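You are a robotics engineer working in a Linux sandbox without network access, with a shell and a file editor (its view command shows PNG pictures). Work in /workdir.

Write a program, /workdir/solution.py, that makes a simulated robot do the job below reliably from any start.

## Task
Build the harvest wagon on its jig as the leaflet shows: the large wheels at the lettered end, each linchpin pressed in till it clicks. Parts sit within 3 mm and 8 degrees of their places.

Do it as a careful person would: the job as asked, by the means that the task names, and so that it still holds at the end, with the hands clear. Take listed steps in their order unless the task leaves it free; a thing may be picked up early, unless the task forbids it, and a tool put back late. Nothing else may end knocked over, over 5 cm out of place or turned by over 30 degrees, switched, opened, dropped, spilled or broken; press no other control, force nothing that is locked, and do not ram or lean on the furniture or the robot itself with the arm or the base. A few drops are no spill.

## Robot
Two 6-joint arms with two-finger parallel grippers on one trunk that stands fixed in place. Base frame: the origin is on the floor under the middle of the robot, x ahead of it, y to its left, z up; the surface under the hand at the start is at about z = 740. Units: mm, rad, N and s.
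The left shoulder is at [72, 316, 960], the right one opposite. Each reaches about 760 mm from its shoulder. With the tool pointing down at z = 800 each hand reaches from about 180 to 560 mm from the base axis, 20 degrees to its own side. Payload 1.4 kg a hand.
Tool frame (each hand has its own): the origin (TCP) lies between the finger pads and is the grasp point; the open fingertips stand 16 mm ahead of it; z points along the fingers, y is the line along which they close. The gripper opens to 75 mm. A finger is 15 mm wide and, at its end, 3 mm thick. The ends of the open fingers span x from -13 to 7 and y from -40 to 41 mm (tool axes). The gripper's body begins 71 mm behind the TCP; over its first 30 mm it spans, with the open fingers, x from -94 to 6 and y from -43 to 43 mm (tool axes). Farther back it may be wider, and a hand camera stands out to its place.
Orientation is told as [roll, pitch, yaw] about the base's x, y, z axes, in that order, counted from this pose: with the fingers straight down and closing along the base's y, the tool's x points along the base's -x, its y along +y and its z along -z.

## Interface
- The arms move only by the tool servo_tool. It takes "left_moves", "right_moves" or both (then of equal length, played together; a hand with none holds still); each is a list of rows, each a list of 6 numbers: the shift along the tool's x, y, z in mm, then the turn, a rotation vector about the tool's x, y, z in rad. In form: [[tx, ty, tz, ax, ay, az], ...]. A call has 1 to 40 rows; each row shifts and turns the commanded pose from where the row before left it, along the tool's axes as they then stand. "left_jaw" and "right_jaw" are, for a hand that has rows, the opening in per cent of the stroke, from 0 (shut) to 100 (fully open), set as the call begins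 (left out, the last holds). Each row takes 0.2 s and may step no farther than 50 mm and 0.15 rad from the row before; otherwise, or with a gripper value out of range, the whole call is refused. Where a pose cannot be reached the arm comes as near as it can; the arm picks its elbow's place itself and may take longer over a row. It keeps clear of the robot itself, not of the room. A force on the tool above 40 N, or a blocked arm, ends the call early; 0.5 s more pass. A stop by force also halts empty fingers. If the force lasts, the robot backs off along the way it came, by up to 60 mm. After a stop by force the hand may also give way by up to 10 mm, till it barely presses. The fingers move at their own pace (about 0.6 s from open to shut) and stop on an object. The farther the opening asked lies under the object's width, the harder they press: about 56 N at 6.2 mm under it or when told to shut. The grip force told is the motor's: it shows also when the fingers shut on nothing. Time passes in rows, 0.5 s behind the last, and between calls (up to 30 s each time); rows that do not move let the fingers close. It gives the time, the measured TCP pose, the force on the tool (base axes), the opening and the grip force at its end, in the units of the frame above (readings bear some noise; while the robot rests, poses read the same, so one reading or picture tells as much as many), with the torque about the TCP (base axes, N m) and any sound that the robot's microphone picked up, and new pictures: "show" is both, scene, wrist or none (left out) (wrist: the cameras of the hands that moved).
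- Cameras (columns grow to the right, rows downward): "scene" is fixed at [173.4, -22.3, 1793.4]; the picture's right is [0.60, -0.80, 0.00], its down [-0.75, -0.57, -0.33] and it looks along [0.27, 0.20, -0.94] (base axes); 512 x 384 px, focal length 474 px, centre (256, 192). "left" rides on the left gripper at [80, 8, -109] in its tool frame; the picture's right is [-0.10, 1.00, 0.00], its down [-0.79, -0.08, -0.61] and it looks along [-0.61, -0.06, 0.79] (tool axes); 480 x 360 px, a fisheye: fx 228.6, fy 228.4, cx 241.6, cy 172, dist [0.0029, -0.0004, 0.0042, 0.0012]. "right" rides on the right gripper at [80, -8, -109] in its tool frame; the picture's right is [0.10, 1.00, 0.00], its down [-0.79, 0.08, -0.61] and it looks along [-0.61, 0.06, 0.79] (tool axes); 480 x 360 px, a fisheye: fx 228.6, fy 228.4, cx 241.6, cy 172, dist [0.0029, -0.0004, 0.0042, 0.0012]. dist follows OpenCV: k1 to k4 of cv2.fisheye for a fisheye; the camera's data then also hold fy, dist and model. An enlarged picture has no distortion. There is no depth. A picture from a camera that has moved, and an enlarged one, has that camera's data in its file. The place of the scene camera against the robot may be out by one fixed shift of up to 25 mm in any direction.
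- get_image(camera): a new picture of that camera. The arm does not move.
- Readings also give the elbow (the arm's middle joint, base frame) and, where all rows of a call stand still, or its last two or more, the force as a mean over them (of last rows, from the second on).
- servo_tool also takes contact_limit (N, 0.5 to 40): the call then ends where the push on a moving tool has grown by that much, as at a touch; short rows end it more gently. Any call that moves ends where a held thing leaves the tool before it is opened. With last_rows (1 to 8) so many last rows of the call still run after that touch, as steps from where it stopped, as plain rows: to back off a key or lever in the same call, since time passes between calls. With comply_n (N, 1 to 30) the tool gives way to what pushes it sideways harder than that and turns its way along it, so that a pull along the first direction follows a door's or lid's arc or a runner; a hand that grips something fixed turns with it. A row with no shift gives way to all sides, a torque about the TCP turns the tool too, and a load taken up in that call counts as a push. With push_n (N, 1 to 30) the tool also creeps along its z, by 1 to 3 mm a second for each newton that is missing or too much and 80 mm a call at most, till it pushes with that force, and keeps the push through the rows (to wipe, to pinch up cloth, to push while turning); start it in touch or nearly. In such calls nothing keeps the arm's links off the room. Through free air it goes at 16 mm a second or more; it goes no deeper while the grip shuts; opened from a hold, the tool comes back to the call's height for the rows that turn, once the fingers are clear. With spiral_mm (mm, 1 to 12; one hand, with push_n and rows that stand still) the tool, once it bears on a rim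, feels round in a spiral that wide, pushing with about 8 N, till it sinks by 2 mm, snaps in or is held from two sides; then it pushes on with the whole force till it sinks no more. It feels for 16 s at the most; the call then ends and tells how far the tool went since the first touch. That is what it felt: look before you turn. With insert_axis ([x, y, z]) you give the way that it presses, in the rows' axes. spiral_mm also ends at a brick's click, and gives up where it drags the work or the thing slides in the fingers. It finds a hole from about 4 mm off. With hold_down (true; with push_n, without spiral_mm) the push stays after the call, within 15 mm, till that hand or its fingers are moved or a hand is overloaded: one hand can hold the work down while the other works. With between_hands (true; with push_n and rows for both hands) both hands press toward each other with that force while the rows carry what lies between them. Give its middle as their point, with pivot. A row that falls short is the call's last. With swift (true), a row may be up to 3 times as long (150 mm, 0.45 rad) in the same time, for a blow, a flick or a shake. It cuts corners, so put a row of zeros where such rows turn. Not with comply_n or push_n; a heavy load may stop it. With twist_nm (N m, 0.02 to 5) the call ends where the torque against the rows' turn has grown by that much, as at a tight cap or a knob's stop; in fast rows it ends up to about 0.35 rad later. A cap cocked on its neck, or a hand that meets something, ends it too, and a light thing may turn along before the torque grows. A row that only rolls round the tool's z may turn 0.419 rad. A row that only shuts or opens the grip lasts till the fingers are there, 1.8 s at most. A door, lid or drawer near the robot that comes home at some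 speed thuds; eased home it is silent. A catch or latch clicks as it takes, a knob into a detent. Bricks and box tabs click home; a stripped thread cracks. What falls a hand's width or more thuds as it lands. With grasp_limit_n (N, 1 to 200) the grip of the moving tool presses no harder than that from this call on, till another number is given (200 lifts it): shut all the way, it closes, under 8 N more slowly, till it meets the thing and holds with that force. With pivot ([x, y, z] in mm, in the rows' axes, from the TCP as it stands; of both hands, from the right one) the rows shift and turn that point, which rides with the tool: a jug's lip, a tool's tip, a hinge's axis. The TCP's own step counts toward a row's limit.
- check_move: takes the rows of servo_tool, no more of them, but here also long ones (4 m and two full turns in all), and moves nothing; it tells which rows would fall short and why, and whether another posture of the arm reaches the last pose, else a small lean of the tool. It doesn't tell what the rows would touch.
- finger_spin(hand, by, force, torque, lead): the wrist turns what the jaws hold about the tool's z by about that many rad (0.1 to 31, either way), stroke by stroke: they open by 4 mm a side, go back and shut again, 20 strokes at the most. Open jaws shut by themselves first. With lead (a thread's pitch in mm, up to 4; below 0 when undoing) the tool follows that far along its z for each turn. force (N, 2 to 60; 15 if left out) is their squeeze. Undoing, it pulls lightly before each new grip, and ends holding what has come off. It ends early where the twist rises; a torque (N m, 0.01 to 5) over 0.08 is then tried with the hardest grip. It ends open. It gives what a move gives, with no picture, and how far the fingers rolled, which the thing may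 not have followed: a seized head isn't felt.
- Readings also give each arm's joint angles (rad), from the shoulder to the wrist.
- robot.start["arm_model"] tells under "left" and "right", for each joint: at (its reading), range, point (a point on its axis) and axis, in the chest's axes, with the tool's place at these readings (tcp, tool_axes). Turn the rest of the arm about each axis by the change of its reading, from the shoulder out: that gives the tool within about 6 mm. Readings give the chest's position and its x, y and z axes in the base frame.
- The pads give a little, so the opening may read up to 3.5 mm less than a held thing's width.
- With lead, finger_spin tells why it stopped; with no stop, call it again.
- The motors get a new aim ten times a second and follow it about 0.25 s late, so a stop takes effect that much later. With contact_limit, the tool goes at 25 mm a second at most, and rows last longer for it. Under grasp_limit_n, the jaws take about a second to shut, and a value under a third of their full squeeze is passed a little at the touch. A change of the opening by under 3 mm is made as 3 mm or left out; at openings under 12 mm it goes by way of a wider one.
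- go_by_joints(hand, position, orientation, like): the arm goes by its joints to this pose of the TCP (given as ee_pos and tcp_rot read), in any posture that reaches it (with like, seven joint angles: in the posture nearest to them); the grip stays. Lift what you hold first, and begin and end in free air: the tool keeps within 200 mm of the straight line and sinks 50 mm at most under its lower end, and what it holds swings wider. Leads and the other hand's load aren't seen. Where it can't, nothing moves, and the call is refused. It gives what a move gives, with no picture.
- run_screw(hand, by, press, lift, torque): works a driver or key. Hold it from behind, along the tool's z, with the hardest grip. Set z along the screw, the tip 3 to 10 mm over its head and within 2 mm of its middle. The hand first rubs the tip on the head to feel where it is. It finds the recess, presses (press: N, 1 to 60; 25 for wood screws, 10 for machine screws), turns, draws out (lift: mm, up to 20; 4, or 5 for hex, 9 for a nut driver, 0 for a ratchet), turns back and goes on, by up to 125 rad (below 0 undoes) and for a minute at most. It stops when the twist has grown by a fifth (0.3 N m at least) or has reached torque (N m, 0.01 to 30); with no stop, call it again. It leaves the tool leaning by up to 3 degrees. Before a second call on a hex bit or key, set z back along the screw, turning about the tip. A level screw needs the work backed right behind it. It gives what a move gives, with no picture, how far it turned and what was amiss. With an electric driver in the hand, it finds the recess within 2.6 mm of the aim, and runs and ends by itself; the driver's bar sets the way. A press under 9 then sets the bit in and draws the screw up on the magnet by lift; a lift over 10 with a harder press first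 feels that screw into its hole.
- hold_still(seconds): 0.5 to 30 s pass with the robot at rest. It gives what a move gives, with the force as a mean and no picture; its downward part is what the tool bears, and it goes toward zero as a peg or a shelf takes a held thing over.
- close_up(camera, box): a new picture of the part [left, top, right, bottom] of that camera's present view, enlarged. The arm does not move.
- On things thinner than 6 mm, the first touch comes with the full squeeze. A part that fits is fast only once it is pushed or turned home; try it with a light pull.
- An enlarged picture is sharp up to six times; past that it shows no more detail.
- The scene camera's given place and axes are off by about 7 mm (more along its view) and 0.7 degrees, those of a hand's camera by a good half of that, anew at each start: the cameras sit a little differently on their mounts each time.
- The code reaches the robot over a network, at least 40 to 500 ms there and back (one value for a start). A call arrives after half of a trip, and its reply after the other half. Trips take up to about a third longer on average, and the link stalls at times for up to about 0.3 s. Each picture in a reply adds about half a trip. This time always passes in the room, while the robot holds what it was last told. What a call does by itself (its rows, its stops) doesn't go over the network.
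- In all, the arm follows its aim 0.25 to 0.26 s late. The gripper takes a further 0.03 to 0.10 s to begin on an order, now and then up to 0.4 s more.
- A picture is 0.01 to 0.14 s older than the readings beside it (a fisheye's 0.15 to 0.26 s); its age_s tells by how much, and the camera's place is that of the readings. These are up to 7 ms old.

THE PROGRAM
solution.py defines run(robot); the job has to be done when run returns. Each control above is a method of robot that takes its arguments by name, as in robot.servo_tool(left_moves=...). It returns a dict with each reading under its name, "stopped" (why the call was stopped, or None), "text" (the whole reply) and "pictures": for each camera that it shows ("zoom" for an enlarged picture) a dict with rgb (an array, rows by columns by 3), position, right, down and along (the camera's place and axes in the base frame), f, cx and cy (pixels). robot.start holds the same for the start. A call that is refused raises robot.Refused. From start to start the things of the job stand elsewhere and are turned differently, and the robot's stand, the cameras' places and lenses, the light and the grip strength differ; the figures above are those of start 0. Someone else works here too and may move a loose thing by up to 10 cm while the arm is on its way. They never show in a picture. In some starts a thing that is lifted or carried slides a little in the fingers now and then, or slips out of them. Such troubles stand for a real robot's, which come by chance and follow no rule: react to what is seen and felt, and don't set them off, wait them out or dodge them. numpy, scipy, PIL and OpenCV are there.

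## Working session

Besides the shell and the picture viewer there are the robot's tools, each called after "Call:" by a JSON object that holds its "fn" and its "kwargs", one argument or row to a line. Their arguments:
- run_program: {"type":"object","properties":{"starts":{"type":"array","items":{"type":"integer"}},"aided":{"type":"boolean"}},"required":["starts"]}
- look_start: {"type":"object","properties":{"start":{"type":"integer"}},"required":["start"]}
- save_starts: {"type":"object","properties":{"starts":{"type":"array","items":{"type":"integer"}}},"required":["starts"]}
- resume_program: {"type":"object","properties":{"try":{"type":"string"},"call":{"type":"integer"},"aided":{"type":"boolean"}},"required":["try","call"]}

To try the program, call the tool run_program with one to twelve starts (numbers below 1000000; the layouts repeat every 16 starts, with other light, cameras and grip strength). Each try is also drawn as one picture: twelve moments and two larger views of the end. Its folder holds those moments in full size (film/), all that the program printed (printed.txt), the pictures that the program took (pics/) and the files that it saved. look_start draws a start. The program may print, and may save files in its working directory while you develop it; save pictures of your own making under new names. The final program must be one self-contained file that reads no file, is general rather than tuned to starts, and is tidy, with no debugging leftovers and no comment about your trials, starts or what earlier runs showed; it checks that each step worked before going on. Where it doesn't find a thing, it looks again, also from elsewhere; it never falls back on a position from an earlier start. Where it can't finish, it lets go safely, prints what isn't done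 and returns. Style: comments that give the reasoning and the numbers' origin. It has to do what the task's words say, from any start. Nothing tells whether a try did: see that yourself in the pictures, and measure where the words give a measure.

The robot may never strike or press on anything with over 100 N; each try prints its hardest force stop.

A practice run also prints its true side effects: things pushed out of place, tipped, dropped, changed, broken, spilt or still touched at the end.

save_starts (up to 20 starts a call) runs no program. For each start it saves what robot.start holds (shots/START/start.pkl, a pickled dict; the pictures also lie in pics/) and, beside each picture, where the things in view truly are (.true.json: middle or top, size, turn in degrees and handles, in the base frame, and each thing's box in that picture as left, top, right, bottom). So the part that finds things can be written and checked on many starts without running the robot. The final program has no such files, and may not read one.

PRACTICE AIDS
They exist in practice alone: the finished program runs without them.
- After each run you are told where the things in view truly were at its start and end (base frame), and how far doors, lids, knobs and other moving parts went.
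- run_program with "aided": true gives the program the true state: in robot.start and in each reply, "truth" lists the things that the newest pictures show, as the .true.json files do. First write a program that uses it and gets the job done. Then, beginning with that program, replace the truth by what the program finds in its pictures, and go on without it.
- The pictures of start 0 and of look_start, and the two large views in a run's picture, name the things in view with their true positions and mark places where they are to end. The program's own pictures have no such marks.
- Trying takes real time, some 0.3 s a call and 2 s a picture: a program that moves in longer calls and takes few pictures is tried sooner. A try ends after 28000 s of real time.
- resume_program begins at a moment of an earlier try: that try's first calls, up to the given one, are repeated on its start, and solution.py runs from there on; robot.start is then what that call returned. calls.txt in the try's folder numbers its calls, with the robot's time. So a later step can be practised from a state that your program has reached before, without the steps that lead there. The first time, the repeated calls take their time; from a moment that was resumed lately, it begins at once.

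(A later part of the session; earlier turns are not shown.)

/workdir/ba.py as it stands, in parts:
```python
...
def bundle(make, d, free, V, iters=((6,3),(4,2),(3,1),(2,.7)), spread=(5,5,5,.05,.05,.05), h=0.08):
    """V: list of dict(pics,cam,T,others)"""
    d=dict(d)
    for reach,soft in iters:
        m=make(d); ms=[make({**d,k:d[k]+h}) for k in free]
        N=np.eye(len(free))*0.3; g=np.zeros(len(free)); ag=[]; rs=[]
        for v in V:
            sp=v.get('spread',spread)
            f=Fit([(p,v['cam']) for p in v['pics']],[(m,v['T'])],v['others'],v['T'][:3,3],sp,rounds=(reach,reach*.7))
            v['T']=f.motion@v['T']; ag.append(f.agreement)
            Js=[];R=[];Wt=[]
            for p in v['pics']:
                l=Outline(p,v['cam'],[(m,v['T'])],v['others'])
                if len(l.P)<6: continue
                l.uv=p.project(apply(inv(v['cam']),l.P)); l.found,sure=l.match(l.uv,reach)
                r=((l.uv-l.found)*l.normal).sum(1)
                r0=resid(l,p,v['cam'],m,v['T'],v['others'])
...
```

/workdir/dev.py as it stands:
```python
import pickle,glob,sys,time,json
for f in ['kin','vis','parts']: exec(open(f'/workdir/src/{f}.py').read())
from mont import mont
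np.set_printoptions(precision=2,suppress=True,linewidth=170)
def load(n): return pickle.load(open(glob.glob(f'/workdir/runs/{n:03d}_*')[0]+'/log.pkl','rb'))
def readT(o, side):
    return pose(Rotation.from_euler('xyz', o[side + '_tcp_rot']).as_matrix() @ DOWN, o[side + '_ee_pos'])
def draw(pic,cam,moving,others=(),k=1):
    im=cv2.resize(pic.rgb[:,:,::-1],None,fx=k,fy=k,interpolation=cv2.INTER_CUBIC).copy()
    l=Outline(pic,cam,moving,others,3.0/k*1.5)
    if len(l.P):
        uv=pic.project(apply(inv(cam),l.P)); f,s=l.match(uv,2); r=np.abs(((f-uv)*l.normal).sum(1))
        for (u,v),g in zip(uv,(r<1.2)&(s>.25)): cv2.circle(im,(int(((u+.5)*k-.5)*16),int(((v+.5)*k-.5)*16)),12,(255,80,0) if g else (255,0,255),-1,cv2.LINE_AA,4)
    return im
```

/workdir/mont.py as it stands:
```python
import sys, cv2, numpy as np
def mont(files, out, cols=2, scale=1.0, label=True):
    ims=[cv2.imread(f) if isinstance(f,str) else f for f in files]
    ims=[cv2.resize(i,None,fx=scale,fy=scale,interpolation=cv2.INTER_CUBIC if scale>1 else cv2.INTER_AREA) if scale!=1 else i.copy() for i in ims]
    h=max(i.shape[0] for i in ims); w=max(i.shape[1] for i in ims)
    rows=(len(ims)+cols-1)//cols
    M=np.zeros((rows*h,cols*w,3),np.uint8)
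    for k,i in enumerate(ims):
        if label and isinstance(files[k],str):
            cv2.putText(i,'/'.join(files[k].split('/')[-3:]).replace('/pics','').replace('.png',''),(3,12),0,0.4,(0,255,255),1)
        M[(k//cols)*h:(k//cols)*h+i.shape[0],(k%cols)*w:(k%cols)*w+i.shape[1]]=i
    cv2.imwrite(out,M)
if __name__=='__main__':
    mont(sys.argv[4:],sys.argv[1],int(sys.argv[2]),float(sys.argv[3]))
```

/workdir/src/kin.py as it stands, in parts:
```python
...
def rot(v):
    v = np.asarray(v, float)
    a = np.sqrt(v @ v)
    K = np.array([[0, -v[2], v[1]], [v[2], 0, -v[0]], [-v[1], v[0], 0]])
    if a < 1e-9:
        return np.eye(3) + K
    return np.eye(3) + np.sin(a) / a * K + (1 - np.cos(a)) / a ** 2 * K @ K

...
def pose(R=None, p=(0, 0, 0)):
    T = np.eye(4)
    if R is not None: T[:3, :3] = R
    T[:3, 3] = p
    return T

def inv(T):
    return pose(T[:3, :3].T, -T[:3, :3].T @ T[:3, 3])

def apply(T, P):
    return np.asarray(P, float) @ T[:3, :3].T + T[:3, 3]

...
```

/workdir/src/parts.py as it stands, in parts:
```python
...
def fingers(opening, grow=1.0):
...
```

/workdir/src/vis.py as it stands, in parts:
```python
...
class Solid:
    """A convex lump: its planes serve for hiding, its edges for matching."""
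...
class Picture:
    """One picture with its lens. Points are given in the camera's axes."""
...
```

View /workdir/v/a.png

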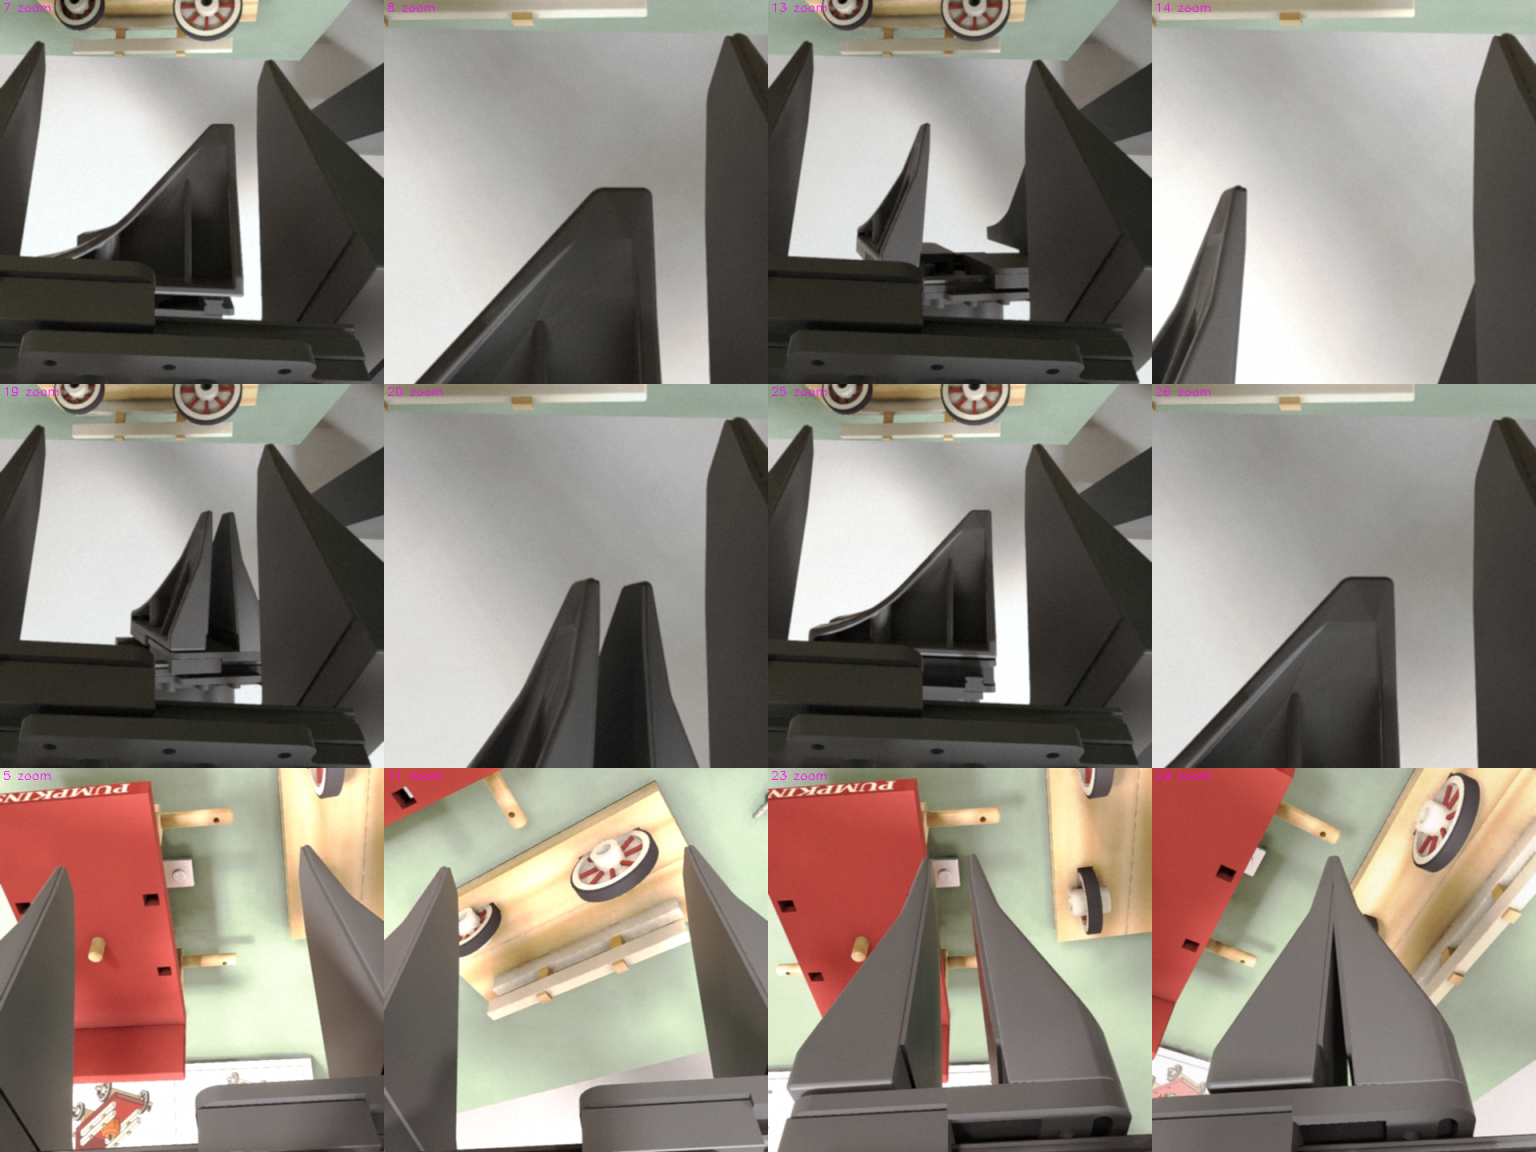

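```bash
cd /workdir; python3 - <<'EOF'
s=open('ba.py').read()
s=s.replace("        m=make(d); ms=[make({**d,k:d[k]+h}) for k in free]\n","        cache={}\n").replace("            sp=v.get('spread',spread)\n","            sp=v.get('spread',spread); arg=v.get('arg',())\n            if arg not in cache: cache[arg]=(make(d,*arg),[make({**d,k:d[k]+h},*arg) for k in free])\n            m,ms=cache[arg]\n")
open('ba.py','w').write(s)
EOF
cat >> src/parts.py <<'EOF'
DF = dict(z0=16, a0=-3, b0=6, t0=2, a1=-13, b1=7, t1=4.5, i1=0, a2=-38, b2=7, t2=13, i2=0.5, a3=-60, b3=7, t3=27, i3=2, c=1)
def fing(d, opening):
    g = type('D', (), d); S = []
    for s in (1, -1):
        def sec(z, x0, x1, i, t): return [(x, s * (opening / 2 + y), z) for x in (x0, x1) for y in (i, t)]
        tip = sec(g.z0, g.a0 + g.c, g.b0 - g.c, 0, g.t0 - .3) + sec(g.z0 - g.c, g.a0 - g.c, g.b0, 0, g.t0)
        secs = [tip, sec(4, g.a1, g.b1, g.i1, g.t1), sec(-22, g.a2, g.b2, g.i2, g.t2), sec(-50, g.a3, g.b3, g.i3, g.t3)]
        for k in range(3): S.append(Solid(secs[k][-4:] + secs[k + 1] + (tip if k == 0 else []), 'finger'))
    S.append(box((-94, 9), (-70, 70), (-101, -49), 'unknown', 0))
    return S
EOF
cat > t6.py <<'EOF'
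from ba import *
L=load(6); V=[]
for i in (4,10,16,22,28):
    o=L[i][2]; op=round(o['left_opening'],1); print(op)
    p=Picture(L[i+1][2]['pictures']['zoom']); tl=readT(o,'left'); tr=readT(o,'right')
    f=Fit([(p,p.told)],[(fing(DF,op),tl)],[],tl[:3,3],[2,2,2,.005,.005,.005],search=12,rounds=(8,6))
    V.append(dict(pics=[p],cam=p.told,T=f.motion@tl,others=[],arg=(op,),spread=[2,2,2,.005,.005,.005]))
    ps=[Picture(L[i+j][2]['pictures']['zoom']) for j in (3,4)]; oth=[(fingers(75,5),tr)]
    f=Fit([(ps[0],ps[0].told)],[(fing(DF,op),tl)],oth,tl[:3,3],[8,8,8,.05,.05,.05],search=70,rounds=(12,8,6))
    V.append(dict(pics=ps,cam=ps[0].told,T=f.motion@tl,others=oth,arg=(op,),spread=[5,5,5,.03,.03,.03]))
d=bundle(fing,DF,[k for k in DF if k not in('z0','b1')],V,iters=((14,8),(12,6),(10,5),(8,4),(6,3),(4,2),(3,1)),h=.15)
for v,i in zip(V[::2],(4,10,16,22,28)): print((inv(v['T'])@v['cam'])[:3,3])
mont([draw(v['pics'][-1],v['cam'],[(fing(d,*v['arg']),v['T'])],v['others']) for v in (V[0],V[6],V[8],V[1],V[5],V[9])],'v/a.png',3,1)
EOF
time python3 t6.py
```

```text
75.2
75.2
11.2
11.2
0.0
agree 0.428 med|r| 1.374 {'a0': -3.06, 'b0': 6.91, 't0': 3.18, 'a1': -14.06, 't1': 4.58, 'i1': -0.28, 'a2': -37.29, 'b2': 6.94, 't2': 13.05, 'i2': 0.91, 'a3': -60.28, 'b3': 6.08, 't3': 26.55, 'i3': 2.5, 'c': 0.87}
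agree 0.607 med|r| 0.652 {'a0': -3.43, 'b0': 7.02, 't0': 3.2, 'a1': -14.15, 't1': 4.43, 'i1': -0.24, 'a2': -36.29, 'b2': 6.91, 't2': 12.64, 'i2': 1.05, 'a3': -61.81, 'b3': 6.31, 't3': 25.84, 'i3': 2.74, 'c': 0.83}
agree 0.631 med|r| 0.416 {'a0': -3.6, 'b0': 6.97, 't0': 2.97, 'a1': -13.83, 't1': 4.31, 'i1': -0.24, 'a2': -35.42, 'b2': 7.32, 't2': 11.83, 'i2': 1.04, 'a3': -61.42, 'b3': 6.84, 't3': 24.67, 'i3': 2.81, 'c': 0.92}
agree 0.662 med|r| 0.393 {'a0': -3.57, 'b0': 6.95, 't0': 2.87, 'a1': -13.77, 't1': 4.26, 'i1': -0.27, 'a2': -35.35, 'b2': 7.47, 't2': 11.39, 'i2': 1.04, 'a3': -61.28, 'b3': 7.26, 't3': 24.0, 'i3': 2.75, 'c': 0.9}
agree 0.663 med|r| 0.369 {'a0': -3.65, 'b0': 6.86, 't0': 2.77, 'a1': -13.83, 't1': 4.19, 'i1': -0.28, 'a2': -35.46, 'b2': 7.6, 't2': 11.0, 'i2': 1.0, 'a3': -61.25, 'b3': 7.57, 't3': 23.42, 'i3': 2.65, 'c': 0.96}
agree 0.669 med|r| 0.346 {'a0': -3.67, 'b0': 6.84, 't0': 2.75, 'a1': -13.9, 't1': 4.19, 'i1': -0.28, 'a2': -35.71, 'b2': 7.54, 't2': 10.9, 'i2': 1.02, 'a3': -61.64, 'b3': 7.55, 't3': 23.2, 'i3': 2.6, 'c': 0.98}
agree 0.667 med|r| 0.314 {'a0': -3.67, 'b0': 6.84, 't0': 2.75, 'a1': -13.96, 't1': 4.22, 'i1': -0.27, 'a2': -35.97, 'b2': 7.45, 't2': 10.87, 'i2': 1.04, 'a3': -62.02, 'b3': 7.45, 't3': 23.11, 'i3': 2.54, 'c': 0.97}
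sd {'a0': 0.16, 'b0': 0.13, 't0': 0.11, 'a1': 0.17, 't1': 0.12, 'i1': 0.05, 'a2': 0.37, 'b2': 0.23, 't2': 0.24, 'i2': 0.1, 'a3': 0.79, 'b3': 0.54, 't3': 0.44, 'i3': 0.21, 'c': 0.12}
[  83.73    7.93 -109.69]
[  84.57    8.1  -105.96]
[  74.95    7.75 -109.13]
[  87.72   12.34 -116.68]
[  85.88    7.89 -108.22]
real	0m12.889s
user	0m12.912s
sys	0m0.119s
```

View /workdir/v/a.png

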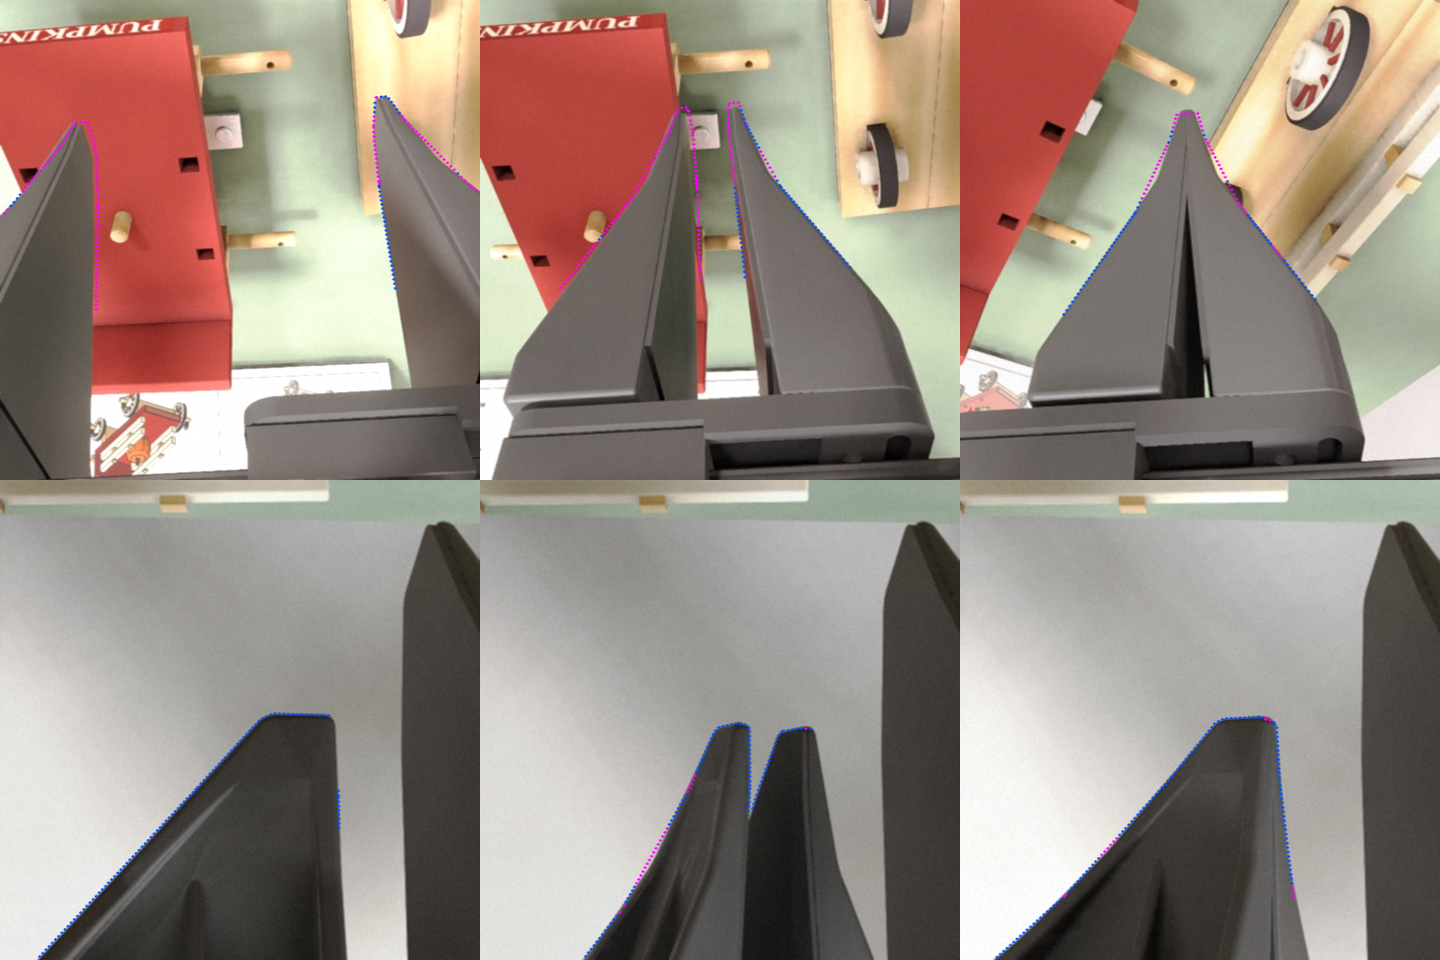

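```bash
cd /workdir; cat >> src/parts.py <<'EOF'
DT = dict(px=0, py=0, pz=0, rx=0, ry=0, rz=0, t0=1.5, u0=2.0, t1=3.8, u1=4.2, i1=0, j1=0, a0=-3.6, b0=6.5, i0=0, c=0.8)
def tips(d, opening):
    g = type('D', (), d); S = []
    M = pose(rot(np.array([g.rx, g.ry, g.rz]) * .01), (g.px, g.py, g.pz))
    for s in (1, -1):
        P = [(g.b0 - g.c, g.i0, 16), (g.b0 - g.c, g.t0 - .3, 16), (g.a0, g.i0, 16), (g.a0, g.u0, 16), (g.b0, 0, 15), (g.b0, g.t0, 15),
             (7, g.i1, 3), (7, g.t1, 3), (-14.8, g.j1, 3), (-14.8, g.u1, 3)]
        S.append(Solid(apply(M, [(x, s * (opening / 2 + y), z) for x, y, z in P]), 'finger'))
        S.append(Solid(apply(M, [(x, s * (opening / 2 + y), z) for x in (-16, 8) for y in (-1, 6) for z in (3.5, -20)]), 'unknown', 0))
    return S
EOF
cat > t7.py <<'EOF'
from ba import *
L=load(6); V=[]; L3=load(3)
tl=readT(L[4][2],'left'); M=inv(tl)@Picture(L[5][2]['pictures']['zoom']).told; print(M[:3,3])
for i in (4,10,16,22,28):
    o=L[i][2]; op=round(o['left_opening'],1)
    p=Picture(L[i+1][2]['pictures']['zoom'])
    V.append(dict(pics=[p],cam=M,T=pose(),others=[],arg=(op,),spread=[1e-3]*3+[1e-5]*3))
for i in (62,63,67,69):
    if L3[i][0]=='close_up':
        op=[l[2]['left_opening'] for l in L3[:i] if 'left_opening' in l[2]][-1]; print(i,op)
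        V.append(dict(pics=[Picture(L3[i][2]['pictures']['zoom'])],cam=M,T=pose(),others=[],arg=(op,),spread=[1e-3]*3+[1e-5]*3))
import dev; dev.TABLE=-1e4
d=bundle(tips,DT,[k for k in DT if k not in('b0','rx','ry','rz','i1','a0')],V,iters=((12,6),(10,5),(8,4),(6,3),(4,2),(3,1),(3,1),(2,1)),h=.1)
mont([draw(v['pics'][-1],v['cam'],[(tips(d,*v['arg']),v['T'])],v['others'],2)[100:420] for v in (V[0],V[3],V[4],V[-1])],'v/a.png',1,1)
EOF
time python3 t7.py
```

```text
[  80.43    8.99 -110.08]
63 0.0Traceback (most recent call last):
  File "/workdir/t7.py", line 9, in <module>
    if L3[i][0]=='close_up':
       ~~^^^
IndexError: list index out of range

real	0m0.340s
user	0m0.486s
sys	0m0.044s
```

View /workdir/v/a.png

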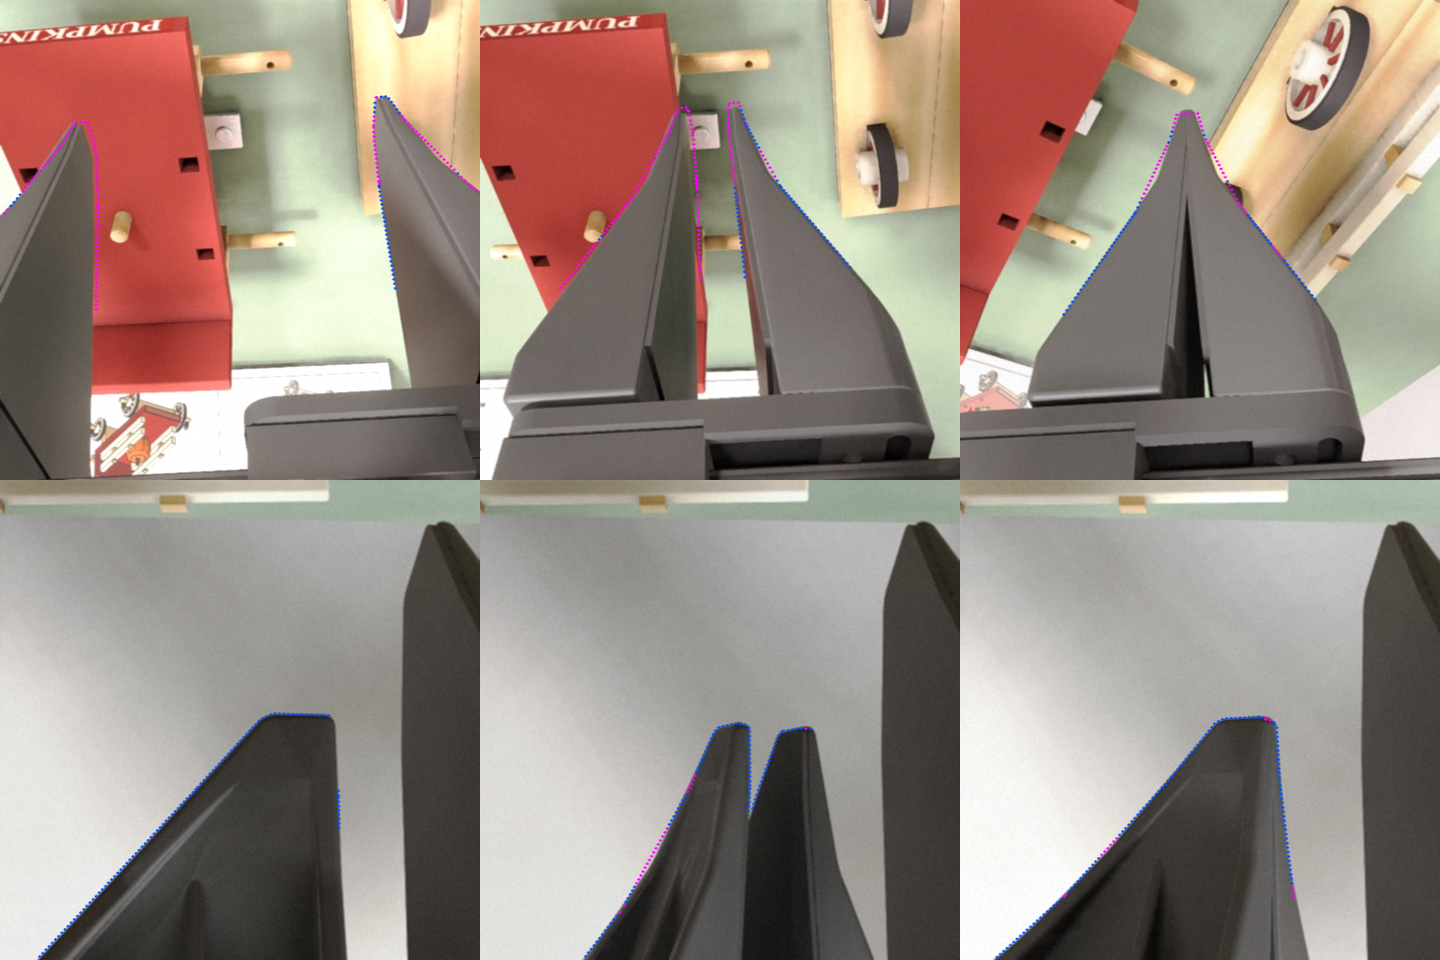

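```bash
cd /workdir && ls -la && wc -l src/*.py *.py
```

```text
total 104
drwxr-xr-x  8 agent agent 4096 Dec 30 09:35 .
drwxr-xr-x 22 root  root  4096 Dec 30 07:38 ..
-rw-r--r--  1 agent agent 2739 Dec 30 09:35 ba.py
-rw-r--r--  1 agent agent  880 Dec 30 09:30 dev.py
-rw-r--r--  1 agent agent 1881 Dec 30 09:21 e1.py
-rw-r--r--  1 agent agent 3208 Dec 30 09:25 e2.py
-rw-r--r--  1 agent agent 1958 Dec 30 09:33 e3.py
-rw-r--r--  1 agent agent 2920 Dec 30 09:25 exp_head.py
-rw-r--r--  1 agent agent  493 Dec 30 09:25 lm.py
-rw-r--r--  1 agent agent  845 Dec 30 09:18 mont.py
drwxr-xr-x  2 agent agent 4096 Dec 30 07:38 pics
drwxr-xr-x  7 agent agent 4096 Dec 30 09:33 runs
drwxr-xr-x 18 agent agent 4096 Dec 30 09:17 shots
-rw-r--r--  1 agent agent 7594 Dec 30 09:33 solution.py
drwxr-xr-x  2 agent agent 4096 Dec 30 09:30 src
drwxr-xr-x  3 agent agent 4096 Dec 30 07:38 start0
-rw-r--r--  1 agent agent  905 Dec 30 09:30 t1.py
-rw-r--r--  1 agent agent  841 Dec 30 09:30 t2.py
-rw-r--r--  1 agent agent 1234 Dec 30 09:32 t3.py
-rw-r--r--  1 agent agent 2060 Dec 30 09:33 t4.py
-rw-r--r--  1 agent agent  830 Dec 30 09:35 t5.py
-rw-r--r--  1 agent agent 1037 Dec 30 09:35 t6.py
-rw-r--r--  1 agent agent  923 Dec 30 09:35 t7.py
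drwxr-xr-x  2 agent agent 4096 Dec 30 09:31 v
   74 src/kin.py
   77 src/parts.py
  256 src/vis.py
   47 ba.py
   14 dev.py
   31 e1.py
   38 e2.py
   37 e3.py
   53 exp_head.py
   12 lm.py
   14 mont.py
  164 solution.py
   18 t1.py
   12 t2.py
   16 t3.py
   32 t4.py
   11 t5.py
   13 t6.py
   14 t7.py
  933 total
```

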